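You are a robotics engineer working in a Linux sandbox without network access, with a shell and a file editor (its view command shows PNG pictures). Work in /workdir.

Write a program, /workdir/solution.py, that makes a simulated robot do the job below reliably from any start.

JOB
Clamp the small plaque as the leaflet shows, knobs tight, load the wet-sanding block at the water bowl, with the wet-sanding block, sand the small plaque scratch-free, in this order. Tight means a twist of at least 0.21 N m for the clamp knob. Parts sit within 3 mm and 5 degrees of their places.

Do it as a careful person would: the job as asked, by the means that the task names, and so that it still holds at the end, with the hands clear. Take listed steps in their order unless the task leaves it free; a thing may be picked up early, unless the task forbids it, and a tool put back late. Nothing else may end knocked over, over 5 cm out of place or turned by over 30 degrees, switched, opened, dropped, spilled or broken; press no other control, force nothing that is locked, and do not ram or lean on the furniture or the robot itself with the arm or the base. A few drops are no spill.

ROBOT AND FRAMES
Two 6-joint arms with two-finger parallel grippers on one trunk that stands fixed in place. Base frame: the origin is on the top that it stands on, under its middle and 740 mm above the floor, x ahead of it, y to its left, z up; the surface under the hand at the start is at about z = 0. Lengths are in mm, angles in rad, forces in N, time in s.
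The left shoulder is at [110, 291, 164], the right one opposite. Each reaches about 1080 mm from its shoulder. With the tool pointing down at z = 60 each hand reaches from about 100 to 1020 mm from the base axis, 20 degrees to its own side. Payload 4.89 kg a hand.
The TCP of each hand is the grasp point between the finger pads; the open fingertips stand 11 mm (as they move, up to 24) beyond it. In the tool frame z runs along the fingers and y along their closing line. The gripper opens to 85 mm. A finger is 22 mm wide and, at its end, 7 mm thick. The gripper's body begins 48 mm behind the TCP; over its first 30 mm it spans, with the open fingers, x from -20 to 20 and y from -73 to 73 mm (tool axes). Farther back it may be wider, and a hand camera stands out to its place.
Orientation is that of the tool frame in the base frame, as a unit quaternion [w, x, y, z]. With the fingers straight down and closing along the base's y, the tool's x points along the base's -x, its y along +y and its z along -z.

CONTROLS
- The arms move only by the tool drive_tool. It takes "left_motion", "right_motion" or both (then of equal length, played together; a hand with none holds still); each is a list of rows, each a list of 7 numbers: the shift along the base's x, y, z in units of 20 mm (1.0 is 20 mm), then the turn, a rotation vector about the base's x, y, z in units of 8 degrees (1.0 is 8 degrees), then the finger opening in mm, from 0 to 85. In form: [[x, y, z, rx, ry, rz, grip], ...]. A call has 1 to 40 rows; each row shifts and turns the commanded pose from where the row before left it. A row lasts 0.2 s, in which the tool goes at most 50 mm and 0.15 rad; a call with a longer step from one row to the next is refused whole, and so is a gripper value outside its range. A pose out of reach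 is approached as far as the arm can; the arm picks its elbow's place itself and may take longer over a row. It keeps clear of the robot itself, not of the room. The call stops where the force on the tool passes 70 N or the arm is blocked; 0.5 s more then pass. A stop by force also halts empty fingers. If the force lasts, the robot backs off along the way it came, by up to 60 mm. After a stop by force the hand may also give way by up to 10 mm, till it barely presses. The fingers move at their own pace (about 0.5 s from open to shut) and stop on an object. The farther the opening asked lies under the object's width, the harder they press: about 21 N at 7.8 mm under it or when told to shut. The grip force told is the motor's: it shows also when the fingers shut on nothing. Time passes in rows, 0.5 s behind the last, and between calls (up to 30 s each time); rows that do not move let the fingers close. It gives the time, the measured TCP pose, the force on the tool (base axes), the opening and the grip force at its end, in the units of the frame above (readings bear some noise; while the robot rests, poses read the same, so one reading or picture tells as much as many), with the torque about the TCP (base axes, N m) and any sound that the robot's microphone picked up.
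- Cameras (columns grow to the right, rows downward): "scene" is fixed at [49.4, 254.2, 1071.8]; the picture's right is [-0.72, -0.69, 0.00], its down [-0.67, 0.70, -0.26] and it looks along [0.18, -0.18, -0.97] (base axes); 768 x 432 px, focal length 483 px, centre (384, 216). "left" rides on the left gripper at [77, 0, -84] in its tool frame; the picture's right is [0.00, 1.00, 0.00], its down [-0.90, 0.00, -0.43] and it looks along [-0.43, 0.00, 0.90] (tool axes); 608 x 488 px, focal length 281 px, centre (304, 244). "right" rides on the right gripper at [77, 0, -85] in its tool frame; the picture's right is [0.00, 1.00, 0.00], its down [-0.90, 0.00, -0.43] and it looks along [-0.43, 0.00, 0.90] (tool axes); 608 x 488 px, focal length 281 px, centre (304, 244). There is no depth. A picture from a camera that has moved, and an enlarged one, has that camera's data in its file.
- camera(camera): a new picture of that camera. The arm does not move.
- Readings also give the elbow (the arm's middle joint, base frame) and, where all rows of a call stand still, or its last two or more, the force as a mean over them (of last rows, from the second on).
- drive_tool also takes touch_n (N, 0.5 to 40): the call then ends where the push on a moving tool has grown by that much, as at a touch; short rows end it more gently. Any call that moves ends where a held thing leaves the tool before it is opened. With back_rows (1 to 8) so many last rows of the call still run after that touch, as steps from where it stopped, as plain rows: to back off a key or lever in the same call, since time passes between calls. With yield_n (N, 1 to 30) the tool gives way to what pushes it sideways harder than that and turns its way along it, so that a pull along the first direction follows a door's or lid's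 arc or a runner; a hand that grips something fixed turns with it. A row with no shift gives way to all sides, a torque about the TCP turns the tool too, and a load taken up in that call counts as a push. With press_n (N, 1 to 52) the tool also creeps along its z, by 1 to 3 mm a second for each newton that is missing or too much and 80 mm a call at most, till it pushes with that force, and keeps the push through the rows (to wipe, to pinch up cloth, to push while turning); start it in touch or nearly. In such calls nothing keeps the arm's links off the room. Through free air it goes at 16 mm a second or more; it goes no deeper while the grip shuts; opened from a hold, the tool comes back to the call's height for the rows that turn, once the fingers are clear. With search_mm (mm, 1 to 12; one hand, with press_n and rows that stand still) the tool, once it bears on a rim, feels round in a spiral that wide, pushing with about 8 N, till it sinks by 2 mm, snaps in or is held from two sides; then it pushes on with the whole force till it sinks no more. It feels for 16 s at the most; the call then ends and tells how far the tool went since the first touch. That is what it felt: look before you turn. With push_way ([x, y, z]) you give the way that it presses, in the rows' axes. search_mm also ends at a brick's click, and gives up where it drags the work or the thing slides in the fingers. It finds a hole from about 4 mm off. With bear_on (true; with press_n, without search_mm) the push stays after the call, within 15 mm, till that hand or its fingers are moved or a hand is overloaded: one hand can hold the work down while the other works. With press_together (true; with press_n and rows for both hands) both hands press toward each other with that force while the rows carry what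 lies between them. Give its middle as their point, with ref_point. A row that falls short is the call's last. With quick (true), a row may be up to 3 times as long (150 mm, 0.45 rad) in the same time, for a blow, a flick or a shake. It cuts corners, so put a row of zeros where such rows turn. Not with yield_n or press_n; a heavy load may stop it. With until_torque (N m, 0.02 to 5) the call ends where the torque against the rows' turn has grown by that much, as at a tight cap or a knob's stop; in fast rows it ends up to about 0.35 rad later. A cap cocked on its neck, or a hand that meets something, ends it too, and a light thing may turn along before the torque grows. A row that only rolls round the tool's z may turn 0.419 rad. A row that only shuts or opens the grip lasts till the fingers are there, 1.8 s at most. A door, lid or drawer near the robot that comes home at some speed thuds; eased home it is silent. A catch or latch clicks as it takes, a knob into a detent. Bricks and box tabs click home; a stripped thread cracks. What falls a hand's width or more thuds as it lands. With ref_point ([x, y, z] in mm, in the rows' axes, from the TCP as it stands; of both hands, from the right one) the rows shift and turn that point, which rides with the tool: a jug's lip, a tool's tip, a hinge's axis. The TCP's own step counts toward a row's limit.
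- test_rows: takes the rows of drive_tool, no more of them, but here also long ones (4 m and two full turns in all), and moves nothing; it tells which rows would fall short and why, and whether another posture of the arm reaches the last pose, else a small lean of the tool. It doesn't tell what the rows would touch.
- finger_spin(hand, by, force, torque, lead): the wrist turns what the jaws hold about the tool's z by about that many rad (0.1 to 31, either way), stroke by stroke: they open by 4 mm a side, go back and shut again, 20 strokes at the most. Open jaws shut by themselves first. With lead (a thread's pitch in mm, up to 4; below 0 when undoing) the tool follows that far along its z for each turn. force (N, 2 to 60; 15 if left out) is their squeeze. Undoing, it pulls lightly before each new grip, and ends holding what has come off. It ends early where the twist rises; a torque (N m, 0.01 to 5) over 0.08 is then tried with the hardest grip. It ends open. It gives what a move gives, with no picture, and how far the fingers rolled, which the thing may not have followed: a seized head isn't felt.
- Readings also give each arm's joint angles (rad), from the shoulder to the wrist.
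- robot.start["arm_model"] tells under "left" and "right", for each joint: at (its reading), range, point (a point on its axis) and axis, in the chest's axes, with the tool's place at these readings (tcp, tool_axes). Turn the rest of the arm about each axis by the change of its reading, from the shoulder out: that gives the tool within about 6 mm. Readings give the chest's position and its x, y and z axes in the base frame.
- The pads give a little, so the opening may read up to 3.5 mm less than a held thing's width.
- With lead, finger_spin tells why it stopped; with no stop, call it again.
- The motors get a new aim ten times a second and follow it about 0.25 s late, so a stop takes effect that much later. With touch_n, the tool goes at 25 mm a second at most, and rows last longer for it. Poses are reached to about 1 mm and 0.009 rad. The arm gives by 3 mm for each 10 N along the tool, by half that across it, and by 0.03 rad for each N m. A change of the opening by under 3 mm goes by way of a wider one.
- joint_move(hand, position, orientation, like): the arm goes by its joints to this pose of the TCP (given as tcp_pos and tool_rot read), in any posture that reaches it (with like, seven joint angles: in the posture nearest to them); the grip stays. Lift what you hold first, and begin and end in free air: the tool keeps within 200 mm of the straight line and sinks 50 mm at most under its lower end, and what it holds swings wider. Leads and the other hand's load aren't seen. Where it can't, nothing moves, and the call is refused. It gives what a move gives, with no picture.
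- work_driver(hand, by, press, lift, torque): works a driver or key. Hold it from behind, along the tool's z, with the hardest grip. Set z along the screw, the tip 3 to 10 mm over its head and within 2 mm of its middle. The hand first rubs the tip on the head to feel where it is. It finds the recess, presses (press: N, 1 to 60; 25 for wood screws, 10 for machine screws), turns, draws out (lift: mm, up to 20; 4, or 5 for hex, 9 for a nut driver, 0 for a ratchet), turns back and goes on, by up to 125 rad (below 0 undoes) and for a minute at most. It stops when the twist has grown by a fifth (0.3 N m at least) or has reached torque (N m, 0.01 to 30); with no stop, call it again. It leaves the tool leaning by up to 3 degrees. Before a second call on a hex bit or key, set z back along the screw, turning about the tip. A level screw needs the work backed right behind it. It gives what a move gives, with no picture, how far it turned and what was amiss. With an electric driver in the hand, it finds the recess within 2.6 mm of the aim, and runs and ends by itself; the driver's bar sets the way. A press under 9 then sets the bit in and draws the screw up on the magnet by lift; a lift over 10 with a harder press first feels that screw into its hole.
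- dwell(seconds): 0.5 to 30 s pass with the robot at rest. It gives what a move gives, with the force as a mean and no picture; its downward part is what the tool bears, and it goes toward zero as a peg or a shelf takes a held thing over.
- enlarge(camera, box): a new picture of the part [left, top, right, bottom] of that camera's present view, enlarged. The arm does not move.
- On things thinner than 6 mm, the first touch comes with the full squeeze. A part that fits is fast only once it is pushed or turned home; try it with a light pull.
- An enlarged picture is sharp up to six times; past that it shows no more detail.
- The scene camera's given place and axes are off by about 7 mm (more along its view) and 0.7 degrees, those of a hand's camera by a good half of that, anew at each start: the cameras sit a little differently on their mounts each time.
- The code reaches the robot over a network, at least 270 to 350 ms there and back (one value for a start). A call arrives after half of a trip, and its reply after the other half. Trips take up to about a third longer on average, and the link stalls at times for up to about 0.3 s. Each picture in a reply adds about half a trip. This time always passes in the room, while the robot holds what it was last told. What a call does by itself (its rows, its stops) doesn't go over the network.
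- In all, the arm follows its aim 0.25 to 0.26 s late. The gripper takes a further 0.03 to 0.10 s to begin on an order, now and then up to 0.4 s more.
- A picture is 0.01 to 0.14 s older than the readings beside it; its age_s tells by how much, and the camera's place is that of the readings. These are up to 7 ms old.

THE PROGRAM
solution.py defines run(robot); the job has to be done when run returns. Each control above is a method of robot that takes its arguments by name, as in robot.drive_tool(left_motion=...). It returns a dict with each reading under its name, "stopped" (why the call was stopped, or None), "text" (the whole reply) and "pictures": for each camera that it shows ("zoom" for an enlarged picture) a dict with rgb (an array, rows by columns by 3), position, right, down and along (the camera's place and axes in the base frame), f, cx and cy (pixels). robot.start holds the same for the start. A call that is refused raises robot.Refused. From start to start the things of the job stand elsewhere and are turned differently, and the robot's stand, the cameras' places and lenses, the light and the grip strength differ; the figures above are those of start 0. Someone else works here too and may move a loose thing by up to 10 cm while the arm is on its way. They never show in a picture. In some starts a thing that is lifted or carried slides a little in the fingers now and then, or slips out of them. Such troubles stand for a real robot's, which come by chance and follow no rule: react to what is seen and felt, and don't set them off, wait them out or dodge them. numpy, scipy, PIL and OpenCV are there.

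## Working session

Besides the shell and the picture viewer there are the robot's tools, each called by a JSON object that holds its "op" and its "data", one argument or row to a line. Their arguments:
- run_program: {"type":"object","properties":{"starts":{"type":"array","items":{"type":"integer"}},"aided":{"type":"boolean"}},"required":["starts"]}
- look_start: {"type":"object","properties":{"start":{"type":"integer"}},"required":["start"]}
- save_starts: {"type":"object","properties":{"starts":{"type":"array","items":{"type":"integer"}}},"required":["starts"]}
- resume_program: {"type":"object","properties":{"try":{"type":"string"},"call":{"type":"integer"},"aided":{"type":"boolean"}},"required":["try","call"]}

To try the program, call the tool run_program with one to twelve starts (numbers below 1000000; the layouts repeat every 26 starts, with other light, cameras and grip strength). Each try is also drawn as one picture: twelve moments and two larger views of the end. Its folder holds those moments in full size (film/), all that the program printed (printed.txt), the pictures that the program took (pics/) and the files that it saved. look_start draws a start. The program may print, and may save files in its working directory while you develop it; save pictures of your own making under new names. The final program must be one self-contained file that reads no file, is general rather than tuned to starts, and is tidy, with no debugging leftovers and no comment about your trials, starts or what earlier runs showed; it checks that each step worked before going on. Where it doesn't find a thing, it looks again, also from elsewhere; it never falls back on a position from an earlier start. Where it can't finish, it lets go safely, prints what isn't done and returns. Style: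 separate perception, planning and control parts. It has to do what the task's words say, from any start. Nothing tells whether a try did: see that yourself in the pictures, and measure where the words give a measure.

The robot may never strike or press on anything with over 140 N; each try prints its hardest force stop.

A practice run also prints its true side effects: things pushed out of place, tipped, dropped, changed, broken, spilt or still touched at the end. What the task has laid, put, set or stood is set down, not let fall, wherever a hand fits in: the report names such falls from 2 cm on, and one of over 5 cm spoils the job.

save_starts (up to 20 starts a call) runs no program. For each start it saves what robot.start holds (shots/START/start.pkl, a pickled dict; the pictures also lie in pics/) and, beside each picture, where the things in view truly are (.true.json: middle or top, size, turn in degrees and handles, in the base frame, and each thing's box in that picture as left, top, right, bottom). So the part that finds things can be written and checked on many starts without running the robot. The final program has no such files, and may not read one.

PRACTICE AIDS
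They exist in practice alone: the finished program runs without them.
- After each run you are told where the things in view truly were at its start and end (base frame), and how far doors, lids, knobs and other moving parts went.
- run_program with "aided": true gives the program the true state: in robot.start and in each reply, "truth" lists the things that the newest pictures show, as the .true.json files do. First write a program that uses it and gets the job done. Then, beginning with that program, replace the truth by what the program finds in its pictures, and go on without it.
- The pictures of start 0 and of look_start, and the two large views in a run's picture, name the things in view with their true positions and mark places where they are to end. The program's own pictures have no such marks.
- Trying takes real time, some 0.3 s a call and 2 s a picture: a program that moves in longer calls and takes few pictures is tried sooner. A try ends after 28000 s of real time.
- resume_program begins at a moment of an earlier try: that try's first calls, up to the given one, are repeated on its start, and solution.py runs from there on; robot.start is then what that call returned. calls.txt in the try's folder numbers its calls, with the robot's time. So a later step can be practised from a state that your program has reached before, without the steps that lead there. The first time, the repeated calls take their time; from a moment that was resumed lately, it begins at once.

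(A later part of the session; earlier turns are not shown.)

```bash
cd /workdir && cat src/b_percept.py
```

```text
# ----------------------------------------------------------------------------
# Perception
# ----------------------------------------------------------------------------

class View:
    """A picture with its camera's pose, balanced so that the table is about 1 in each colour."""

    def __init__(self, picture, camera):
        self.camera = camera
        self.focal = float(picture["f"])
        self.centre = np.array([picture["cx"], picture["cy"]], float) - 0.5
        rgb = np.asarray(picture["rgb"], np.float32)[..., :3]
        rgb = cv2.GaussianBlur(rgb, (0, 0), 0.7) / table_colour(rgb)
        r, g, b = np.moveaxis(rgb, -1, 0)
        self.layers = {
            "colour": rgb,
            "light": np.log(rgb.mean(2) + 0.1),
            "dark": -np.log(rgb.max(2) + 0.25),
            "blue": (b - r) / (b + r + 0.2),
            "yellow": np.maximum((r + g - 2 * b) / (r + g + 2 * b + 0.2), -0.02),
            "orange": np.maximum((r - b) / (r + b + 0.2), 0.0),
            "red": (r - g) / (r + g + 0.1),
            "ruled out": np.zeros_like(r)}
        self.hidden = np.zeros(r.shape, np.uint8)

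    def features(self):
        grey = np.clip(150 * np.exp(self.layers["light"]), 0, 255).astype(np.uint8)
        spots, marks = cv2.SIFT_create(contrastThreshold=0.015).detectAndCompute(grey, 1 - self.hidden)
        return np.array([spot.pt for spot in spots]).reshape(-1, 2), marks

    def pixels(self, local):
        """The pixels of points that are given in the camera's frame."""
        return self.centre + self.focal * local[..., :2] / np.maximum(local[..., 2:], 1.0)

    def project(self, points):
        return self.pixels(apply(inv(self.camera), points))

    def rays(self, pixels):
        local = np.concatenate([(pixels - self.centre) / self.focal, np.ones((len(pixels), 1))], 1)
        return unit(local @ self.camera[:3, :3].T)

    def sample(self, layer, pixels):
        """A layer's values at a grid of pixels; NaN outside the picture and where it is hidden."""
        u, v = (np.clip(pixels[..., k], -9, 9999).astype(np.float32) for k in (0, 1))
        values = cv2.remap(self.layers[layer], u, v, cv2.INTER_LINEAR)
        values[cv2.remap(self.hidden, u, v, cv2.INTER_NEAREST, borderValue=1) > 0] = np.nan
        return values

    def plan(self, layer, xs, ys, z, frame=np.eye(4)):
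        """A layer as it would look from straight above, on a level at height z; rows run along y."""
        x, y = np.meshgrid(xs, ys)
        return self.sample(layer, self.project(apply(frame, np.stack([x, y, np.full_like(x, z)], -1))))

    def paint(self, mask, points):
        """Fill the picture of a convex body in a mask."""
        local = apply(inv(self.camera), points)
        pairs = [(a, b) for a in local[local[:, 2] >= 10] for b in local[local[:, 2] < 10]]
        cuts = [a + (b - a) * (10 - a[2]) / (b[2] - a[2]) for a, b in pairs]
        local = np.array([*local[local[:, 2] >= 10], *cuts])
        if len(local) > 2:
            corners = np.clip(self.pixels(local), -2e4, 2e4).round().astype(np.int32)
            cv2.fillConvexPoly(mask, cv2.convexHull(corners), 1)

    def hide(self, points):
        """Mark a body that stands in front of the things."""
        self.paint(self.hidden, points)

    def rule_out(self, points):
        """Mark a body in whose picture no thing is to be looked for."""
        self.paint(self.layers["ruled out"], points)

    def hide_spheres(self, spheres):
        for *centre, radius in spheres:
            sight = unit(centre - self.camera[:3, 3])
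            side = unit(np.cross(sight, [0.3, 0.5, 0.8]))
            self.hide(centre + circle(1.08 * radius, 12) @ np.array([side, np.cross(sight, side)]))


def camera_pose(picture):
    pose = np.eye(4)
    axes = np.array([picture[key] for key in ("right", "down", "along")], float).T
    pose[:3, :3] = Rotation.from_matrix(axes).as_matrix()
    pose[:3, 3] = picture["position"]
    return pose


def table_colour(rgb):
    """The colour of the plain, light surfaces that fill most of a picture."""
    pixels = rgb[::4, ::4].reshape(-1, 3) + 1
    grey = pixels.mean(1)
    plain = np.ptp(pixels, axis=1) < 0.42 * grey
    light = grey > 0.45 * np.percentile(grey, 90)
    chosen = pixels[plain & light] if (plain & light).sum() > 200 else pixels
    shade = np.median(chosen / chosen.mean(1, keepdims=True), axis=0)
    return (shade * np.median(chosen.mean(1))).astype(np.float32)


@dataclass
class Fit:
    """A pose found in pictures: the share of the outline that is in sight, and of that, the share that fits."""
    kind: Kind
    pose: np.ndarray
    seen: float
    support: float

    @property
    def good(self):
        return self.seen >= 0.4 and self.support >= self.kind.least_support

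    @property
    def merit(self):
        return self.support * np.sqrt(self.seen)


def find_edges(view, kind, local, reach):
    """Search across a kind's silhouette, posed at local in the camera's frame, for the edge in the picture."""
    points, normals = kind.silhouette(inv(local)[:3, 3])
    pixels = view.pixels(apply(local, points))
    along = unit(view.pixels(apply(local, points + 0.1 * np.cross(UP, normals))) - pixels)
    across = np.stack([along[:, 1], -along[:, 0]], 1)
    outward = view.pixels(apply(local, points + 0.1 * normals)) - pixels
    across *= np.sign((across * outward).sum(1, keepdims=True))
    scale = view.focal / max(local[2, 3], 40.0)
    span = np.ceil(max(reach * scale, 2.0)) + 1
    steps = np.arange(-span, span + 0.1, 0.5)
    profile = view.sample(kind.layer, pixels[:, None] + across[:, None] * steps[:, None])
    visible = np.isfinite(profile[:, np.abs(steps) <= 2]).all(1)
    drop, steps = np.nan_to_num(profile[:, :-4] - profile[:, 4:]), steps[2:-2]
    best = (drop * (1 - 0.3 * np.abs(steps) / span)).argmax(1)
    strength = drop[np.arange(len(best)), best]
    weight = np.clip(drop - 0.6 * strength[:, None], 0, None) * (np.abs(steps - steps[best, None]) <= 2)
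    offset = (weight * steps).sum(1) / np.maximum(weight.sum(1), 1e-9)
    found = visible & (strength > kind.contrast)
    pixels = sharpen(view, pixels + across * offset[:, None], across)
    return Edges(points[found], pixels[found], across[found], visible.sum(), len(points), max(1.0, kind.slack * scale))


def sharpen(view, pixels, across):
    """Move edge points to where the colours of both sides are mixed half and half."""
    steps = np.arange(-3, 3.1, 0.5)
    colours = view.sample("colour", pixels[:, None] + across[:, None] * steps[:, None])
    step = colours[:, :1] - colours[:, -1:]
    share = ((colours - colours[:, -1:]) * step).sum(-1) / ((step ** 2).sum(-1) + 1e-4)
    offset = np.nan_to_num(0.5 * (np.clip(share, 0, 1) - 0.5).sum(1))
    return pixels + across * np.clip(offset, -1.5, 1.5)[:, None]


@dataclass
class Edges:
    points: np.ndarray
    pixels: np.ndarray
    across: np.ndarray
    visible: int
    total: int
    tolerance: float

    def misses(self, view, local):
        return ((view.pixels(apply(local, self.points)) - self.pixels) * self.across).sum(1)


def align(views, kind, seen_as, sigma, reaches):
    """Adjust parameters, each with a prior of zero and sigma, till the outline lies on the pictures' edges.

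    seen_as(parameters) gives the thing's pose in each view's camera frame.
    """
    sigma = np.asarray(sigma, float)
    scaled = np.zeros(np.count_nonzero(sigma))
    spread = np.diag(sigma)[:, sigma > 0]

    def misses(values):
        return np.concatenate([e.misses(view, local) for e, view, local in zip(edges, views, seen_as(spread @ values))])

    for reach in reaches:
        edges = [find_edges(view, kind, local, reach) for view, local in zip(views, seen_as(spread @ scaled))]
        tolerance = np.concatenate([np.full(len(e.points), e.tolerance) for e in edges])
        for softness in (reach, reach / 2, 0.5, 0.5):
            miss = misses(scaled)
            slopes = np.stack([(misses(scaled + 1e-4 * step) - miss) / 1e-4 for step in np.eye(len(scaled))], 1)
            weighted = slopes.T / (1 + (miss / (softness * tolerance)) ** 2)
            scaled = scaled - np.linalg.solve(weighted @ slopes + np.eye(len(scaled)), weighted @ miss + scaled)
    visible = sum(e.visible for e in edges)
    support = (np.abs(misses(scaled)) < tolerance).sum() / max(visible, 1)
    return spread @ scaled, visible / sum(e.total for e in edges), support


ON_A_LEVEL = (20, 20, 0, 0, 0, 0.3)
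ANYHOW = (20, 20, 20, 0.3, 0.3, 0.3)
IN_THE_FINGERS = (6, 0.5, 4, 0.005, 0.12, 0.01)


def fit_pose(views, kind, pose, sigma=ON_A_LEVEL, frame=None, reaches=(8, 5, 3, 2)):
    """Refine a pose. It may change by about sigma along and about the axes of frame (else its own)."""
    frame = pose if frame is None else frame
    rest = inv(frame) @ pose
    cameras = [inv(view.camera) @ frame for view in views]

    def seen_as(step):
        moved = twist(step) @ rest
        return [camera @ moved for camera in cameras]

    step, seen, support = align(views, kind, seen_as, sigma, reaches)
    return Fit(kind, frame @ twist(step) @ rest, seen, support)


def calibrate(views, jig):
    """Find how a camera's mount is off, and the jig's pose, from views of the jig's pad."""
    def seen_as(step):
        return [inv(view.camera @ twist(step[:6])) @ jig @ flat(step[6], step[7], 0, step[8]) for view in views]

    step, seen, support = align(views, JIG, seen_as, [4, 4, 4, 0.01, 0.01, 0.01, 10, 10, 0.1], (12, 8, 4, 2, 2))
    return twist(step[:6]), Fit(JIG, jig @ flat(step[6], step[7], 0, step[8]), seen, support)


CELL = 2.5


def likeness(view, kind, xs, ys, level):
    """For each cell of a plan, how much it looks like the kind, from 0 to 1; NaN where it is unseen."""
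    z = level + (kind.low + kind.high) / 2
    plan = view.plan(kind.layer, xs, ys, z)
    unseen = np.isnan(plan) | (view.plan("ruled out", xs, ys, z) > 0)
    if kind.layer == "dark":
        size = int(kind.size[1] * 1.8 / CELL) if kind is KNOB else 36
        plan = plan - cv2.morphologyEx(np.where(unseen, 0, plan), cv2.MORPH_OPEN, np.ones((size, size), np.uint8))
    elif kind.layer == "light":
        plan = np.where(unseen, 0, plan)
        plan = plan - cv2.GaussianBlur(plan, (0, 0), 2)
    like = np.clip((plan - kind.levels[0]) / (kind.levels[1] - kind.levels[0]), 0, 1)
    like *= cv2.GaussianBlur(np.nan_to_num(view.plan("red", xs, ys, z)), (0, 0), 3) < kind.reddest
    return np.where(unseen, np.nan, like).astype(np.float32)


def template(kind, yaw):
    """Masks of what lies just inside and just outside a kind's outline in a plan."""
    half = int((np.linalg.norm(kind.outline, axis=1).max() + 16) / CELL)
    corners = kind.outline @ turn(z=yaw)[:2, :2].T / CELL + half
    body = cv2.fillPoly(np.zeros((2 * half + 1,) * 2, np.uint8), [(corners * 16).round().astype(np.int32)], 1, shift=4)
    inside, outside = (CELL * cv2.distanceTransform(mask, cv2.DIST_L2, 5) for mask in (body, 1 - body))
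    if kind is BOWL:
        masks = (inside > 0) & (inside <= 6), (outside > 0) & (outside <= 6)
    else:
        masks = inside > 3, (outside > 4) & (outside < 14)
    return [(mask / mask.sum()).astype(np.float32) for mask in masks]


def detect(view, kind, area, level=0.0, most=4):
    """The good fits of a kind that lies on a level within area (x from, x to, y from, y to), best first."""
    xs, ys = np.arange(area[0] - 80, area[1] + 80, CELL), np.arange(area[2] - 80, area[3] + 80, CELL)
    like = likeness(view, kind, xs, ys, level)
    inner, outer = np.nan_to_num(like, nan=0.3), np.nan_to_num(like, nan=0.5)
    yaws = [0.0] if kind.round else deg(np.arange(0, 180, 12))
    scores = np.array([cv2.filter2D(inner, -1, core) - cv2.filter2D(outer, -1, ring)
                       for core, ring in (template(kind, yaw) for yaw in yaws)])
    score, fits = scores.max(0), []
    for _ in range(most):
        row, column = np.unravel_index(score.argmax(), score.shape)
        if score[row, column] < kind.least_match:
            break
        pose = flat(xs[column], ys[row], level, yaws[scores[:, row, column].argmax()])
        fits.append(fit_lying(view, kind, pose))
        cv2.circle(score, (int(column), int(row)), int(0.8 * kind.size[1] / CELL), 0, -1)
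    return sorted((fit for fit in fits if fit.good), key=lambda fit: -fit.merit)


def fit_lying(view, kind, pose):
    """The best fit near a rough pose on a level; a jaw may point either way."""
    starts = [pose, pose @ turn(z=np.pi)] if kind is JAW else [pose]
    return max((fit_pose([view], kind, start, reaches=reaches) for start in starts
                for reaches in ((8, 5, 3, 2), (3, 3, 2))), key=lambda fit: fit.support)


def nearest_twin(kind, pose, like):
    """Of the poses in which a thing would look the same, the one that is turned most like another."""
    if kind.round:
        return pose @ turn(z=yaw_of(inv(pose) @ like))
    return pose @ turn(z=np.pi) if kind is not JAW and angle(pose, like) > np.pi / 2 else pose


def best_attested(fits):
    """The best fit of each thing among fits from several views, the best attested thing first."""
    groups = []
    for fit in sorted(fits, key=lambda fit: -fit.merit):
        same = [group for group in groups if distance(group[0].pose, fit.pose) < 0.8 * fit.kind.size[1]]
        if same:
            same[0].append(fit)
        else:
            groups.append([fit])
    return [group[0] for group in sorted(groups, key=lambda group: -sum(fit.merit ** 4 for fit in group))]


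def find_wall(view):
    """The y at which the light table ends at the dark side wall, or None."""
    ys = view.camera[1, 3] + np.arange(-30, 400, 2.0)
    plan = view.plan("light", np.arange(0, 720, 6.0), ys, 0.0)
    steps = [row[np.isfinite(row)] for row in plan[:-12] - plan[12:]]
    score = np.convolve([np.percentile(row, 30) if len(row) > 25 else 0.0 for row in steps], np.ones(9) / 9, "same")
    return float(ys[score.argmax() + 6]) if score.max() > 0.2 else None


def raised_points(one, two):
    """Points in space that two views both show, found by matching their features."""
    (spots_one, marks_one), (spots_two, marks_two) = one.features, two.features
    if min(len(spots_one), len(spots_two)) < 10:
        return np.zeros((0, 3))
    matches = [a for a, b in cv2.BFMatcher().knnMatch(marks_one, marks_two, k=2) if a.distance < 0.8 * b.distance]
    first = one.rays(spots_one[[match.queryIdx for match in matches]])
    second = two.rays(spots_two[[match.trainIdx for match in matches]])
    base = two.camera[:3, 3] - one.camera[:3, 3]
    cosine = np.minimum((first * second).sum(1), 0.9999)
    depth_one = (first @ base - cosine * (second @ base)) / (1 - cosine ** 2)
    depth_two = (cosine * (first @ base) - second @ base) / (1 - cosine ** 2)
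    a, b = one.camera[:3, 3] + first * depth_one[:, None], two.camera[:3, 3] + second * depth_two[:, None]
    sound = (np.linalg.norm(a - b, axis=1) < 8) & (np.minimum(depth_one, depth_two) > 0) & (cosine < 0.99)
    return ((a + b) / 2)[sound & (a[:, 2] > 20)]


def find_leaflet(views):
    """The standing leaflet, from the points of its print, or None."""
    points = np.concatenate([raised_points(*pair) for pair in itertools.combinations(views, 2)])
    points = points[(points[:, 2] < Leaflet.HEIGHT) & (points[:, 0] > 300)]
    inliers, pose = points[:0], None
    for yaw in deg(np.arange(-30, 31)):
        local = apply(turn(z=-yaw), points)
        feet = local[:, 0] - local[:, 2] * np.tan(Leaflet.LEAN)
        alike = (np.abs(feet - feet[:, None]) < 6) & (np.abs(local[:, 1] - local[:, 1, None]) < 330)
        if alike.size and alike.sum(1).max() > len(inliers):
            chosen = alike[alike.sum(1).argmax()]
            inliers, pose = local[chosen], turn(z=yaw) @ shift(np.median(feet[chosen]))
    if len(inliers) < 15:
        return None
    low, high = np.sort(inliers[:, 1])[[1, -2]]
    return Leaflet(pose @ shift(y=(low + high) / 2), max(0.0, Leaflet.WIDTH - (high - low)) / 2)


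def bare_table(views, pose, half):
    """Whether a square round a pose looked like bare table in the views."""
    steps = np.arange(-half, half + 1, 8.0)
    bare = np.zeros((len(steps),) * 2, bool)
    for view in views:
        blue, red, light = (view.plan(layer, steps, steps, 0.0, pose) for layer in ("blue", "red", "light"))
        bare |= (np.abs(blue) < 0.07) & (np.abs(red) < 0.06) & (light > -0.6)
    return bare.mean() > 0.97


def haze_share(views, pose):
    """The share of the plaque's top that no view shows as clear amber; scratched resin looks pale."""
    xs, ys = np.arange(-58, 59, 2.0), np.arange(-22, 23, 2.0)
    top = np.abs(xs) + np.abs(ys[:, None]) < 70
    amber = np.max([np.nan_to_num(view.plan("yellow", xs, ys, PLAQUE.high, pose)) for view in views], axis=0)
    return float((amber[top] < 0.2).mean())
```

```bash
cd /workdir && cat src/c_arm.py src/d_route.py
```

```text
# ----------------------------------------------------------------------------
# Planning
# ----------------------------------------------------------------------------

HAND = {"right": 1.0, "left": -1.0}
ARM_FOOT = {"right": np.array([60.0, -420.0, 0.0]), "left": np.array([60.0, 420.0, 0.0])}
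SHOULDER_HEIGHT, UPPER_ARM, FOREARM = 164.0, 425.0, 392.0
WRIST_OFFSET, WRIST_LINK, TOOL_LENGTH = 134.0, 100.0, 242.0

POLE = np.array([[0, 0, 0, 50], [0, 0, 45, 28]] + [[-0.27 * z, 0, 65 + z, 19] for z in range(0, 800, 25)], float)


def fingertip_reach(opening):
    """How far the fingertips stand beyond the TCP."""
    return float(np.interp(opening, [0, 32, 52, 70, 85], [23.9, 23.3, 20.7, 16.3, 11.0]))


def gripper_spheres(opening):
    """Rows of x, y, z, radius in the tool frame that cover the wrist's end, gripper and camera."""
    tip, half = fingertip_reach(opening), opening / 2
    rows = [[0, 0, -z, 40] for z in (262, 222, 182, 142, 110)] + [[0, 0, -80, 30], [45, 0, -115, 20]]
    rows += [[80, y, -97, 19] for y in (-30, 0, 30)]
    for s in (-1, 1):
        rows += [[0, s * (35 + 0.2 * opening), -63, 22], [0, s * (half + 10), tip - 45, 16],
                 [0, s * (half + 4), tip - 25, 12]]
        rows += [[x, s * (half + 3), tip - 6, 6] for x in (-6, 6)]
    return np.array(rows, float)


class ArmShape:
    """One arm at several tool poses: joint room and spheres (poses x spheres x 4)."""

    def __init__(self, side, poses, opening=85.0, load=None):
        poses = np.asarray(poses).reshape(-1, 4, 4)
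        s, foot = HAND[side], ARM_FOOT[side]
        along = poses[:, :3, 2]
        wrist = poses[:, :3, 3] - TOOL_LENGTH * along - foot
        radius = np.hypot(wrist[:, 0], wrist[:, 1])
        self.azimuth = (np.arctan2(wrist[:, 1], wrist[:, 0])
                        - np.arcsin(s * WRIST_OFFSET / np.maximum(radius, WRIST_OFFSET)))
        out = np.stack([np.cos(self.azimuth), np.sin(self.azimuth), 0 * radius], -1)
        across = np.cross(UP, out)
        link = unit(np.cross(along, across))
        knee = wrist - WRIST_LINK * link
        ahead, above = (knee * out).sum(-1), knee[:, 2] - SHOULDER_HEIGHT
        span = np.hypot(ahead, above)
        bend = np.arccos(np.clip((span ** 2 - UPPER_ARM ** 2 - FOREARM ** 2) / (2 * UPPER_ARM * FOREARM), -1, 1))
        lift = np.arctan2(ahead, above) - np.arctan2(FOREARM * np.sin(bend), UPPER_ARM + FOREARM * np.cos(bend))
        self.roll = np.arctan2((poses[:, :3, 0] * np.cross(along, link)).sum(-1),
                               -(poses[:, :3, 0] * link).sum(-1))
        self.joint_room = np.min([radius - WRIST_OFFSET - 8, UPPER_ARM + FOREARM - 8 - span, span - 155,
                                  200 * (lift + 1.6), 200 * (deg(171) - np.abs(self.roll))], axis=0)

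        inward = s * across
        shoulder = foot + SHOULDER_HEIGHT * UP + 0 * out
        elbow = shoulder + UPPER_ARM * (np.sin(lift)[:, None] * out + np.cos(lift)[:, None] * UP)
        knee = knee + foot

        def chain(start, end, count, size):
            centres = start[:, None] + (end - start)[:, None] * np.linspace(0, 1, count)[:, None]
            return np.concatenate([centres, np.full((len(poses), count, 1), float(size))], -1)

        def carried(rows):
            centres = np.einsum("nij,kj->nki", poses[:, :3, :3], rows[:, :3]) + poses[:, None, :3, 3]
            return np.concatenate([centres, np.broadcast_to(rows[:, 3:], (len(poses), len(rows), 1))], -1)

        self.trunk = np.concatenate([
            chain(shoulder - 164 * UP, shoulder - 160 * UP, 1, 76),
            chain(shoulder - 110 * UP, shoulder + 20 * UP, 4, 60),
            chain(shoulder + 50 * inward, shoulder + 158 * inward, 4, 60),
            chain(shoulder + 138 * inward, elbow + 138 * inward, 10, 50)], 1)
        self.forearm = np.concatenate([
            chain(elbow + 27 * inward, elbow + 147 * inward, 4, 57),
            chain(elbow + 7 * inward, knee - 127 * inward, 10, 40),
            chain(knee - 150 * inward, knee - 50 * inward, 4, 42)], 1)
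        hand = gripper_spheres(opening)
        self.hand = np.concatenate([chain(knee - 10 * link, knee + 60 * link, 3, 40), carried(hand)], 1)
        self.load = carried(np.zeros((0, 4)) if load is None else load)
        self.all = np.concatenate([self.trunk, self.forearm, self.hand, self.load], 1)


def sphere_gap(a, b):
    """The least gap between two sets of spheres; leading axes broadcast."""
    apart = np.linalg.norm(a[..., :, None, :3] - b[..., None, :, :3], axis=-1)
    return (apart - a[..., :, None, 3] - b[..., None, :, 3]).min((-1, -2))


def gripper_bodies(opening):
    """Convex bodies (their corners, in the tool frame) that a hand's own camera sees of its gripper."""
    tip, half = fingertip_reach(opening), opening / 2
    knuckle = 40 + 0.42 * opening

    def slab(*levels):
        return np.array([(x, y, z) for z, depth, span in levels for x in (-depth, depth) for y in span])

    bodies = [slab((-52, 21, (-knuckle, knuckle)), (-75, 40, (-knuckle, knuckle)))]
    finger = slab((tip + 1, 12, (half - 1, half + 8)), (tip - 38, 13, (half - 1, half + 14)))
    links = slab((tip - 33, 15, (half - 2, half + 23)), (-50, 21, (8, knuckle)))
    return bodies + [body * [1, s, 1] for body in (finger, links) for s in (-1, 1)]


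@dataclass
class Room:
    """What is known of the surroundings."""
    wall: float
    leaflet: Leaflet
    things: list = field(default_factory=list)

    def fixture_gap(self, spheres):
        """The gap to the side wall and the leaflet, for each pose."""
        gap = np.minimum(self.wall - spheres[..., 1], self.leaflet.distance(spheres[..., :3]))
        return (gap - spheres[..., 3]).min(-1)

    def thing_gap(self, spheres, ignore=()):
        """The gap to the things on the table, for each pose."""
        gaps = [(thing.distance(spheres[..., :3]) - spheres[..., 3]).min(-1)
                for thing in self.things if thing not in ignore]
        return np.min(gaps, axis=0) if gaps else np.full(spheres.shape[:-2], np.inf)


@dataclass
class Mover:
    """An arm as it is about to move: what it carries and what it has to keep clear of."""
    side: str
    room: Room
    opening: float = 85.0
    load: np.ndarray = None
    other: np.ndarray = None
    ignore: tuple = ()

    def shape(self, poses):
        return ArmShape(self.side, poses, self.opening, self.load)

    def margins(self, poses):
        """Spare room at each pose (poses x kinds of limit); below zero it is too tight."""
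        arm = self.shape(poses)
        tool = np.concatenate([arm.hand, arm.load], 1)
        moving = np.concatenate([arm.trunk[:, 5:], arm.forearm, tool], 1)
        return np.stack([
            arm.joint_room,
            sphere_gap(tool, arm.trunk) - 12,
            sphere_gap(moving, POLE) - 2,
            sphere_gap(moving, self.other) - 15,
            self.room.fixture_gap(moving) - 10,
            self.room.thing_gap(tool, self.ignore) - 2], -1)

    def margin(self, poses):
        return float(self.margins(poses).min())

    def glide(self, start, goal, bow=0.0, stride=32.0):
        """Poses from start to goal: straight, or with bow 1 on an arc round the arm's foot."""
        foot = ARM_FOOT[self.side]
        ends = self.shape([start, goal])
        yaws, tilts = zip(*map(yaw_and_tilt, (start, goal)))
        joints_way = np.diff(ends.roll + ends.azimuth)[0]
        spin = joints_way + wrap(yaws[1] - yaws[0] - joints_way)
        a, b = start[:3, 3] - foot, goal[:3, 3] - foot
        bearing, radius = np.arctan2([a[1], b[1]], [a[0], b[0]]), np.hypot([a[0], b[0]], [a[1], b[1]])
        length = np.linalg.norm(b - a)
        if bow:
            length = np.linalg.norm([radius.max() * np.ptp(bearing), np.ptp(radius), b[2] - a[2]])
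        count = int(np.ceil(max(length / stride, (abs(spin) + np.linalg.norm(tilts[1] - tilts[0])) / 0.13, 1)))
        poses = []
        for t in np.arange(1, count + 1) / count:
            place = a + t * (b - a)
            heading = np.interp(t, [0, 1], bearing)
            arc = np.interp(t, [0, 1], radius) * np.array([np.cos(heading), np.sin(heading)])
            place[:2] += bow * (arc - place[:2])
            poses.append(flat(*(foot + place), yaws[0] + t * spin) @ turn(*(tilts[0] + t * (tilts[1] - tilts[0]))) @ DOWN)
        return poses

    def routes(self, start, goal, tries=60):
        """Clear ways from start to goal, the plainest first."""
        allowed = np.minimum(self.margins([start, goal]).min(0) - 3, 0)
        for vias, bow in itertools.islice(self.detours(start, goal), tries):
            stops = [start, *vias, goal]
            if vias and (self.margins(vias) < allowed).any():
                continue
            path = [pose for a, b in zip(stops, stops[1:]) for pose in self.glide(a, b, bow)]
            if (self.margins(path) >= allowed).all():
                yield path

    @staticmethod
    def detours(start, goal):
        def placed(orientation, place):
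            pose = orientation.copy()
            pose[:3, 3] = place
            return pose

        a, b = start[:3, 3], goal[:3, 3]
        top = max(a[2], b[2])
        level = [placed(start, [*a[:2], top]), placed(goal, [*b[:2], top])]
        for vias in ([], level, [placed(goal, a)], [placed(start, b)]):
            yield from ((vias, 0.0), (vias, 1.0))
        chance = np.random.default_rng(0)
        for spread in itertools.count(60, 6):
            middle = (a + b) / 2 + [*chance.uniform(-spread, spread, 2), 0]
            middle[2] = top + chance.choice([0, 1]) * chance.uniform(0, spread)
            ends = [[start], [goal], [start, goal]][chance.integers(3)]
            yield [placed(end, middle) for end in ends], float(chance.integers(2))


def yaw_and_tilt(pose):
    """Split a tool's orientation into a turn about the vertical and a tilt that rides with it."""
    x, y, z, w = Rotation.from_matrix((pose @ DOWN)[:3, :3]).as_quat()
    yaw = wrap(2 * np.arctan2(z, w))
    return yaw, Rotation.from_matrix((turn(z=-yaw) @ pose @ DOWN)[:3, :3]).as_rotvec()
```

```bash
cd /workdir && cat src/e_plan.py src/f_control.py
```

```text
CARRY_HEIGHT = 72.0    # of a carried thing's underside: over the studs, the bowl and all else on the table
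LOOK_HEIGHT = 90.0     # of the hand over its grasp while it looks
STROKE, SIDESTEP = 47.0, 9.0    # of the block from the plaque's middle, along and across it
OPENING = {JAW: 68.0, KNOB: 52.0, PLAQUE: 70.0, BLOCK: 58.0}
GRIP_WIDTH = {JAW: 52.0, KNOB: 31.0, PLAQUE: 52.0, BLOCK: 38.0}
FINGERTIP_HEIGHT = {JAW: 1.8, KNOB: 7.7, PLAQUE: 4.0, BLOCK: 17.0}
LEANS = {JAW: (0, 12, 22), KNOB: (0,), PLAQUE: (0, 12, 24), BLOCK: (0, 12, 24, 34)}


def other_side(side):
    return SIDES[1 - SIDES.index(side)]


def column(side):
    """The spheres of an arm that stay where they are, however it moves."""
    return ArmShape(side, flat(*ARM_FOOT[side][:2] + [400, 0], 300) @ DOWN).trunk[0, :5]


def load_spheres(kind, hold):
    """Spheres in the tool frame that cover a held thing."""
    length, width, height = kind.size
    radius = min(height, width) / 2
    centres = [(x, y, height / 2) for x in np.linspace(-1, 1, 5) * (length / 2 - radius)
               for y in (radius - width / 2, width / 2 - radius)]
    return np.column_stack([apply(hold, centres), np.full(len(centres), radius)])


def grasps(kind, anywhere):
    """Tool poses in a thing's frame, with their costs. A jaw that is to go on its stud is held at that hole."""
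    places = (JAW_HOLE,) if kind is JAW and not anywhere else (0.0, 18.0, -18.0) if kind in (JAW, PLAQUE) else (0.0,)
    yaws = range(0, 360, 30 if kind.round else 180)
    leans = {sign * lean for lean in (LEANS[BLOCK] if kind.round and anywhere else LEANS[kind]) for sign in (1, -1)}
    for place, yaw, lean in itertools.product(places, yaws, sorted(leans)):
        height = FINGERTIP_HEIGHT[kind] + 11 * abs(np.sin(deg(lean)))
        tips = flat(place, 0, height, deg(yaw)) @ turn(y=deg(lean)) @ DOWN
        yield tips @ shift(z=-fingertip_reach(GRIP_WIDTH[kind])), (lean / 24) ** 2 + (abs(place) == 18)


def centred(hold):
    """A thing's pose in the tool frame once the closing fingers have centred it and turned it square."""
    if abs(hold[1, 1]) > 0.98:
        across = hold[:3, 1] * np.sign(hold[1, 1])
        hold = shift(*hold[:3, 3]) @ turn(*np.cross(across, [0, 1, 0])) @ shift(*-hold[:3, 3]) @ hold
    return shift(y=-hold[1, 3]) @ hold


def carried(pose):
    """A pose lifted to where things are carried."""
    return raised(pose, max(CARRY_HEIGHT - pose[2, 3], 40.0))


def strain(margins):
    """The cost of a set of poses from their margins: it grows as room gets scarce."""
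    least = margins.min(0)
    return np.inf if least.min() < 0 else float((2 * np.clip(1 - least / [40, 20, 15, 30, 30, 8], 0, None) ** 2).sum())


@dataclass
class Plan:
    """How one arm takes a thing and where it goes with it."""
    thing: Thing
    side: str
    grasp: np.ndarray
    stops: list    # the thing's pose at each stage
    poses: list    # the tool's poses on the way
    cost: float


def best_choice(loaded, stage, grasp, before):
    """The cost, the thing's pose and the tool's poses for the best of a stage's choices.

    A stage is a list of choices; a choice is a list of the thing's poses, the main one first.
    """
    ways = [[pose @ grasp for pose in (*choice, carried(choice[0]))] for choice in stage]
    margins = loaded.margins(ways).reshape(len(ways), len(ways[0]), -1)
    costs = [strain(spare) + 0.1 * angle(way[0], before) for spare, way in zip(margins, ways)]
    best = int(np.argmin(costs))
    return costs[best], stage[best][0], ways[best]


def lone_mover(side, room, thing, grasp=None):
    """An arm at work on a thing, with the other arm out of its way: about to take it, or holding it by a grasp."""
    mover = Mover(side, room, OPENING[thing.kind], None, column(other_side(side)), (thing,))
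    if grasp is None:
        return mover
    return replace(mover, opening=GRIP_WIDTH[thing.kind], load=load_spheres(thing.kind, inv(grasp)),
                   ignore=[t for t in room.things if t is thing or not t.loose or t.kind is BOWL])


def transfer_plans(room, thing, stages, anywhere=False):
    """The ways to take a thing through stages, the best first."""
    plans = []
    for side, (grasp, cost) in itertools.product(SIDES, grasps(thing.kind, anywhere)):
        poses = [raised(thing.pose @ grasp, by) for by in (0, LOOK_HEIGHT / 2, LOOK_HEIGHT)]
        cost += strain(lone_mover(side, room, thing).margins(poses)) + 0.3 * (side == "left")
        stops = []
        for stage in stages:
            if np.isfinite(cost):
                more, stop, way = best_choice(lone_mover(side, room, thing, grasp), stage, grasp, poses[-1])
                cost, stops, poses = cost + more, stops + [stop], poses + way
        if np.isfinite(cost):
            plans.append(Plan(thing, side, grasp, stops, poses, cost))
    return sorted(plans, key=lambda plan: plan.cost)


def free_spots(room, views, thing, near):
    """Places on the bare table with room for a thing and the fingers, the nearest to near first."""
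    half = thing.kind.size[0] / 2 + 12
    places = np.array([(x, y, 10.0) for x in range(120, 560, 20) for y in range(-340, int(room.wall), 20)])
    discs = np.column_stack([places, np.full(len(places), max(half + 8, 55))])[:, None]
    clear = np.min([room.thing_gap(discs, (thing,)), room.fixture_gap(discs),
                    sphere_gap(discs, np.concatenate([POLE, *map(column, SIDES)]))], axis=0) > 0
    for x, y, _ in sorted(places[clear], key=lambda place: np.hypot(*(place - near)[:2])):
        if bare_table(views, flat(x, y), 0.8 * half):
            yield [flat(x, y, 0, deg(yaw)) for yaw in range(0, 360, 45)]


def relay_plans(room, views, thing, stages):
    """The ways to set a thing down somewhere else from where it can be taken through stages."""
    between = (thing.pose[:3, 3] + stages[0][0][0][:3, 3]) / 2
    plans = []
    for spots in itertools.islice(free_spots(room, views, thing, between), 0, 160, 2):
        for spot in spots[:1] if thing.kind.round else spots:
            moved = Thing(thing.kind, spot)
            later = replace(room, things=[moved if t is thing else t for t in room.things])
            first = transfer_plans(room, thing, [[[spot]]], anywhere=True)[:1]
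            second = first and transfer_plans(later, moved, stages)[:1]
            if second:
                plans.append(replace(first[0], cost=first[0].cost + second[0].cost))
        if len(plans) >= 12:
            break
    return sorted(plans, key=lambda plan: plan.cost)


@functools.cache
def resting_poses(side):
    foot, poses = ARM_FOOT[side], []
    for azimuth, ahead, height in itertools.product(range(-45, 106, 15), (70, 130, 200, 300, 400), (340, 440, 560, 680)):
        heading = -HAND[side] * deg(azimuth)
        poses.append(flat(*foot[:2], height, heading) @ shift(ahead, HAND[side] * WRIST_OFFSET) @ DOWN)
    return np.array(poses)


def parking_poses(idle, now, spheres):
    """Poses in which an idle arm keeps out of the spheres, the best first. It may be where it is now."""
    poses = np.concatenate([[now], resting_poses(idle.side)])
    own = idle.margins(poses)[:, [0, 1, 2, 4]].min(1)
    body = idle.shape(poses).all[:, 5:]
    gap = np.array([sphere_gap(each, spheres) if spare >= 0 else -np.inf for each, spare in zip(body, own)])
    way = np.linalg.norm(poses[:, :3, 3] - now[:3, 3], axis=1)
    merit = np.minimum(gap, 60) + np.minimum(own, 20) - 0.02 * way - 0.02 * poses[:, 2, 3] + 8 * (way == 0)
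    return [poses[k] for k in np.argsort(-merit) if gap[k] > 15]


def vantage(side, room, place, height, yaw):
    """A pose with the tool down, as nearly over a place as the arm can be; None if there is none."""
    offsets = sorted(itertools.product(range(-150, 151, 30), repeat=2), key=np.linalg.norm)
    poses = [flat(place[0] + x, place[1] + y, height, yaw) @ DOWN for x, y in offsets if np.hypot(x, y) <= height / 2]
    roomy = Mover(side, room, other=column(other_side(side))).margins(poses).min(1) >= 8
    return poses[roomy.argmax()] if roomy.any() else None


def overviews(wall):
    """Side, place, height and yaw of views that together show the whole table."""
    middle = wall - 520
    views = [("left", 330, wall - 200, 0), ("left", 330, wall - 200, 165), ("right", 330, middle, 0),
             ("right", 300, middle - 130, 0), ("right", 330, middle - 180, 170), ("right", 330, middle + 20, 170),
             ("right", 160, middle - 20, 90)]
    return [(side, (x, y), 380, deg(yaw)) for side, x, y, yaw in views]


def closer_views(wall, near):
    """The like for a search that begins near a place and goes on over the whole table."""
    places = [near] + sorted(itertools.product((160, 400), np.arange(wall - 140, wall - 900, -180)),
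                             key=lambda place: np.hypot(*(place - near)))
    for place, yaw in itertools.product(places, (0, 150, 260)):
        yield ("right" if place[1] < 380 else "left"), place, 260, deg(yaw)


def jaw_seats(jig, end):
    return [[jig @ turn(z=end) @ shift(STUD_AT - JAW_HOLE, 0, JIG.size[2])]]


def knob_seats(jig, end):
    """Each choice holds the turns that the hand makes while it spins the knob."""
    seat = jig @ turn(z=end) @ shift(STUD_AT, 0, JIG.size[2] + JAW.size[2])
    return [[seat @ turn(z=deg(yaw + more)) for more in (0, -50, 50)] for yaw in range(0, 360, 30)]


def plaque_seats(jig):
    return [[jig @ flat(0, 0, JIG.high, yaw)] for yaw in (0, np.pi)]


def dips(bowl):
    return [[flat(*bowl[:2, 3], BOWL_FLOOR, deg(yaw))] for yaw in range(0, 360, 20)]


def sanding_poses(jig):
    """The block in the middle of the plaque and at the corners of its strokes, lengthwise or crosswise."""
    top = jig @ shift(z=JIG.high + PLAQUE.high)
    corners = [(0, 0), (STROKE, SIDESTEP), (STROKE, -SIDESTEP), (-STROKE, SIDESTEP), (-STROKE, -SIDESTEP)]
    return [[top @ flat(x, y, 0, deg(yaw)) for x, y in corners] for yaw in range(0, 360, 90)]


def wiggle(seat, middle):
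    """The tool's poses for a slow slide to and fro along a seat, which lets a part's high end drop in."""
    return [seat @ shift(3 * np.sin(phase)) @ inv(seat) @ middle for phase in np.linspace(0, 2 * np.pi, 30)]


def sanding_path(jig, middle, laps):
    """The tool's poses as the block goes up and down the plaque, from its middle and back to it."""
    lap = [(STROKE, SIDESTEP), (-STROKE, SIDESTEP), (-STROKE, -SIDESTEP), (STROKE, -SIDESTEP),
           (-STROKE, 0), (STROKE, 0)]
    stops = [jig @ shift(x, y) @ inv(jig) @ middle for x, y in [(0, 0), *laps * lap, (0, 0)]]
    return [pose for a, b in zip(stops, stops[1:]) for pose in line(a, b, 10)]


# ----------------------------------------------------------------------------
# Control
# ----------------------------------------------------------------------------

class Link:
    """The line to the robot. It keeps the newest readings."""

    def __init__(self, robot):
        self.robot, self.readings = robot, robot.start

    def call(self, control, **arguments):
        try:
            reply = getattr(self.robot, control)(**arguments)
        except self.robot.Refused as refusal:
            raise Setback(f"the robot refused {control}: {refusal}") from refusal
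        if control not in ("camera", "test_rows"):
            self.readings = reply
        return reply


class Arm:
    """One arm: its readings, what it holds and its elementary moves."""
    MOST_ROWS = 40

    def __init__(self, link, side):
        self.link, self.side = link, side
        self.grip = 85.0
        self.thing = None    # what it holds,
        self.hold = None     # that thing's pose in the tool frame,
        self.origin = None   # and its pose where it was taken
        self.mount = inv(self.pose) @ camera_pose(link.readings["pictures"][side])

    @property
    def pose(self):
        w, x, y, z = self.link.readings[f"{self.side}_tool_rot"]
        return shift(*self.link.readings[f"{self.side}_tcp_pos"]) @ turn(*Rotation.from_quat([x, y, z, w]).as_rotvec())

    @property
    def width(self):
        return float(np.clip(self.link.readings[f"{self.side}_width"], 0, 85))

    @property
    def holding(self):
        return self.thing is not None and abs(self.width - GRIP_WIDTH[self.thing.kind]) < 5

    def motion(self, poses):
        rows = [[*((b[:3, 3] - a[:3, 3]) / 20).tolist(), *(rotation_between(a, b) / deg(8)).tolist(), self.grip]
                for a, b in zip([self.pose, *poses], poses)]
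        return {f"{self.side}_motion": rows}

    def drive(self, poses, **options):
        """Go through poses. Gives the robot's reason if it stopped at a touch or at the end of a search."""
        for first in range(0, len(poses), self.MOST_ROWS):
            reply = self.link.call("drive_tool", **self.motion(poses[first:first + self.MOST_ROWS]), **options)
            stopped = reply["stopped"] or ""
            if self.thing and ("left the tool" in stopped or not self.holding):
                self.thing.pose = self.pose @ self.hold
                raise Slip(f"the {self.thing.kind.name} slipped out of the fingers")
            if stopped and (not options or "passed its limit" in stopped or "blocked" in stopped):
                raise Setback(f"the {self.side} arm stopped: {stopped}")
            if stopped:
                return stopped
        return None

    def can_follow(self, path):
        stride = 1 + len(path) // self.MOST_ROWS
        return "would fall short" not in self.link.call("test_rows", **self.motion(path[::-stride][::-1]))["text"]

    def move(self, goal, stride=12.0):
        self.drive(line(self.pose, goal, stride))

    def settle(self, goal, tolerance=0.7):
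        """Move to a goal nearby and make up for what is missing."""
        for _ in range(5):
            self.move(goal)
            if distance(self.pose, goal) < tolerance and angle(self.pose, goal) < 0.01:
                return
        if distance(self.pose, goal) > 2.5:
            raise Setback(f"the {self.side} hand does not get to its place")

    def lower(self, goal, touch):
        """Go slowly towards a goal till the hand touches something. Tells whether it did."""
        return self.drive(line(self.pose, goal, 2.5), touch_n=touch) is not None

    def press(self, force, poses=None, **options):
        """Bear down with a force while going through poses, or standing still."""
        self.drive(poses or [self.pose] * 3, press_n=force, push_way=[0, 0, -1], **options)

    def set_grip(self, opening):
        if opening != self.grip:
            self.grip = float(opening)
            self.drive([self.pose])

    def let_go(self):
        thing, self.thing = self.thing, None
        thing.pose = self.pose @ self.hold
        self.set_grip(OPENING[thing.kind])

    def spin(self, torque):
        """Screw down what is between the fingers, for one call. Gives the robot's reason if it stopped."""
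        reply = self.link.call("finger_spin", hand=self.side, by=31, force=15, torque=torque, lead=THREAD_PITCH)
        self.grip = self.width
        return reply["stopped"]


class Cell:
    """Both arms in their surroundings: getting about, looking, and keeping the room's model up to date."""

    def __init__(self, robot):
        self.link = Link(robot)
        self.arms = {side: Arm(self.link, side) for side in SIDES}
        self.room = Room(np.inf, Leaflet(shift(380), np.inf))
        self.views = [self.view_of(self.arms[side], robot.start["pictures"][side]) for side in SIDES]
        left_arm = self.spheres(self.arms["left"])
        self.room.wall = find_wall(self.views[1]) or (left_arm[:, 1] + left_arm[:, 3]).max() + 10
        self.jig = None

    def other(self, arm):
        return self.arms[other_side(arm.side)]

    @staticmethod
    def spheres(arm):
        return ArmShape(arm.side, arm.pose, arm.width).all[0]

    def mover(self, arm):
        load = load_spheres(arm.thing.kind, arm.hold) if arm.thing else None
        return Mover(arm.side, self.room, arm.width, load, self.spheres(self.other(arm)), (arm.thing,))

    def try_travel(self, arm, goal):
        """Go to a goal by a clear way, if there is one as things stand."""
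        if distance(arm.pose, goal) < 2 and angle(arm.pose, goal) < 0.02:
            return True
        for path in itertools.islice(self.mover(arm).routes(arm.pose, goal), 5):
            if arm.can_follow(path):
                arm.drive(path)
                return distance(arm.pose, goal) < 12 and angle(arm.pose, goal) < 0.1
        return False

    def travel(self, arm, goal):
        """Go to a goal; the other arm makes way if it has to."""
        if self.mover(arm).margin([goal]) >= 0 and self.try_travel(arm, goal):
            return
        alone = replace(self.mover(arm), other=column(other_side(arm.side)))
        self.make_way(arm, next(alone.routes(arm.pose, goal), [goal])[::-3])
        if not self.try_travel(arm, goal):
            raise Setback(f"the {arm.side} arm finds no clear way")

    def make_way(self, arm, poses, may_retreat=True):
        """Park the other arm clear of this one's poses. If this one bars its way, it gives way first."""
        idle = self.other(arm)
        spheres = self.mover(arm).shape(poses).all.reshape(-1, 4)
        choices = parking_poses(self.mover(idle), idle.pose, spheres)[:5]
        if any(self.try_travel(idle, pose) for pose in choices[:1 if may_retreat else 5]):
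            return
        if not (may_retreat and choices):
            raise Setback(f"the {idle.side} arm cannot make way")
        alone = replace(self.mover(idle), other=column(arm.side))
        self.make_way(idle, next(alone.routes(idle.pose, choices[0]), choices[:1])[::-3], False)
        self.make_way(arm, poses, False)

    def view_of(self, arm, picture):
        """A view in which the robot, the wall and the leaflet are marked as hidden."""
        view = View(picture, arm.pose @ arm.mount)
        view.hide_spheres(ArmShape(arm.side, arm.pose).trunk[0])
        view.hide_spheres(np.concatenate([self.spheres(self.other(arm)), POLE]))
        for body in gripper_bodies(arm.width):
            view.hide(apply(arm.pose, body))
        if np.isfinite(self.room.leaflet.doubt):
            self.rule_out_fixtures(view)
        return view

    def rule_out_fixtures(self, view):
        view.rule_out(self.room.leaflet.corners())
        view.rule_out([(x, self.room.wall + 15, z) for x in (-300, 900) for z in (0, 250)])

    def look(self, arm):
        return self.view_of(arm, self.link.call("camera", camera=arm.side)["pictures"][arm.side])

    def look_from(self, viewpoints):
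        """Views from those viewpoints (side, place, height, yaw) that can be reached, taken as they are asked for."""
        for side, place, height, yaw in viewpoints:
            pose = vantage(side, self.room, place, height, yaw)
            if pose is None:
                continue
            try:
                self.travel(self.arms[side], pose)
            except Setback:
                continue
            yield self.look(self.arms[side])

    def explore(self):
        """Look over the table for the leaflet and the things of the job."""
        for arm in self.arms.values():
            self.try_travel(arm, raised(arm.pose, max(380 - arm.pose[2, 3], 0)))
        self.views += self.look_from(overviews(self.room.wall))
        leaflet = find_leaflet(self.views)
        for view in self.look_from([] if leaflet else [(side, (450, y), 420, deg(yaw)) for side, (_, y), _, _
                                                      in overviews(self.room.wall)[1:5] for yaw in (-30, 30)]):
            self.views.append(view)
        leaflet = leaflet or find_leaflet(self.views)
        if leaflet:
            self.room.leaflet = leaflet
            for view in self.views:
                self.rule_out_fixtures(view)
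        for kind, count in ((JIG, 1), (JAW, 2), (KNOB, 2), (PLAQUE, 1), (BLOCK, 1), (BOWL, 1)):
            fits = [fit for view in self.views for fit in detect(view, kind, self.table_area())]
            self.room.things += [Thing(kind, fit.pose) for fit in best_attested(fits)[:count]]

    def table_area(self):
        return 0, 560, self.room.wall - 900, self.room.wall - 40

    def loose(self, kind):
        """The loose things of a kind. If none is known, they are searched for."""
        if not any(thing.kind is kind and thing.loose for thing in self.room.things):
            self.search(kind, np.array([280.0, self.room.wall - 450]))
        return [thing for thing in self.room.things if thing.kind is kind and thing.loose]

    def spot(self, view, kind, near, but=None):
        """The fit of a thing of a kind in a view, leaving out those that are known (but one), or None."""
        for thing in self.room.things:
            if thing.kind is kind and thing is not but:
                view.rule_out(thing.corners())
        fits = detect(view, kind, self.table_area())
        return min(fits, key=lambda fit: np.hypot(*(fit.pose[:2, 3] - near)) / 1000 - fit.merit, default=None)

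    def search(self, kind, near):
        for view in self.look_from(closer_views(self.room.wall, near)):
            self.views.append(view)
            fit = self.spot(view, kind, near)
            if fit:
                self.room.things.append(Thing(kind, fit.pose))
                return
        raise Failure(f"no {kind.name} was found")

    def calibrate(self):
        """Measure each hand camera's mount, and where exactly the jig is."""
        jig = self.loose(JIG)[0]
        poses = []
        for side in SIDES[::-1]:
            rounds = ((120, 0), (220, 60), (130, 120), (240, 180), (120, 240), (200, 300))
            views = list(self.look_from((side, jig.pose[:2, 3], height, deg(yaw)) for height, yaw in rounds))
            if len(views) >= 3:
                error, fit = calibrate(views, jig.pose)
                if fit.good:
                    self.arms[side].mount = self.arms[side].mount @ error
                    poses += [fit.pose] * len(views)
        if not poses:
            self.room.things.remove(jig)
            raise Setback("the jig could not be measured")
        self.jig = jig.pose = flat(*np.mean(poses, 0)[:3, 3], yaw_of(np.mean(poses, 0)))
        jig.loose = False

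    def confirm(self, arm, thing):
        """Look at a thing from close by and bring its pose up to date. Tells by how far that changed."""
        view, before = self.look(arm), thing.pose
        fit = fit_lying(view, thing.kind, thing.pose)
        if not fit.good:
            fit = self.spot(view, thing.kind, before[:2, 3], but=thing)
        if not fit:
            self.room.things.remove(thing)
            raise Missing(thing)
        thing.pose = nearest_twin(thing.kind, fit.pose, before)
        return distance(before, thing.pose) + thing.kind.size[0] / 2 * angle(before, thing.pose)

    def check_hold(self, arm):
        """Look how the held thing sits in the fingers."""
        fit = fit_pose([self.look(arm)], arm.thing.kind, arm.pose @ arm.hold, IN_THE_FINGERS, arm.pose)
        if fit.support >= 0.6 and fit.seen >= 0.25:
            arm.hold = inv(arm.pose) @ fit.pose
```

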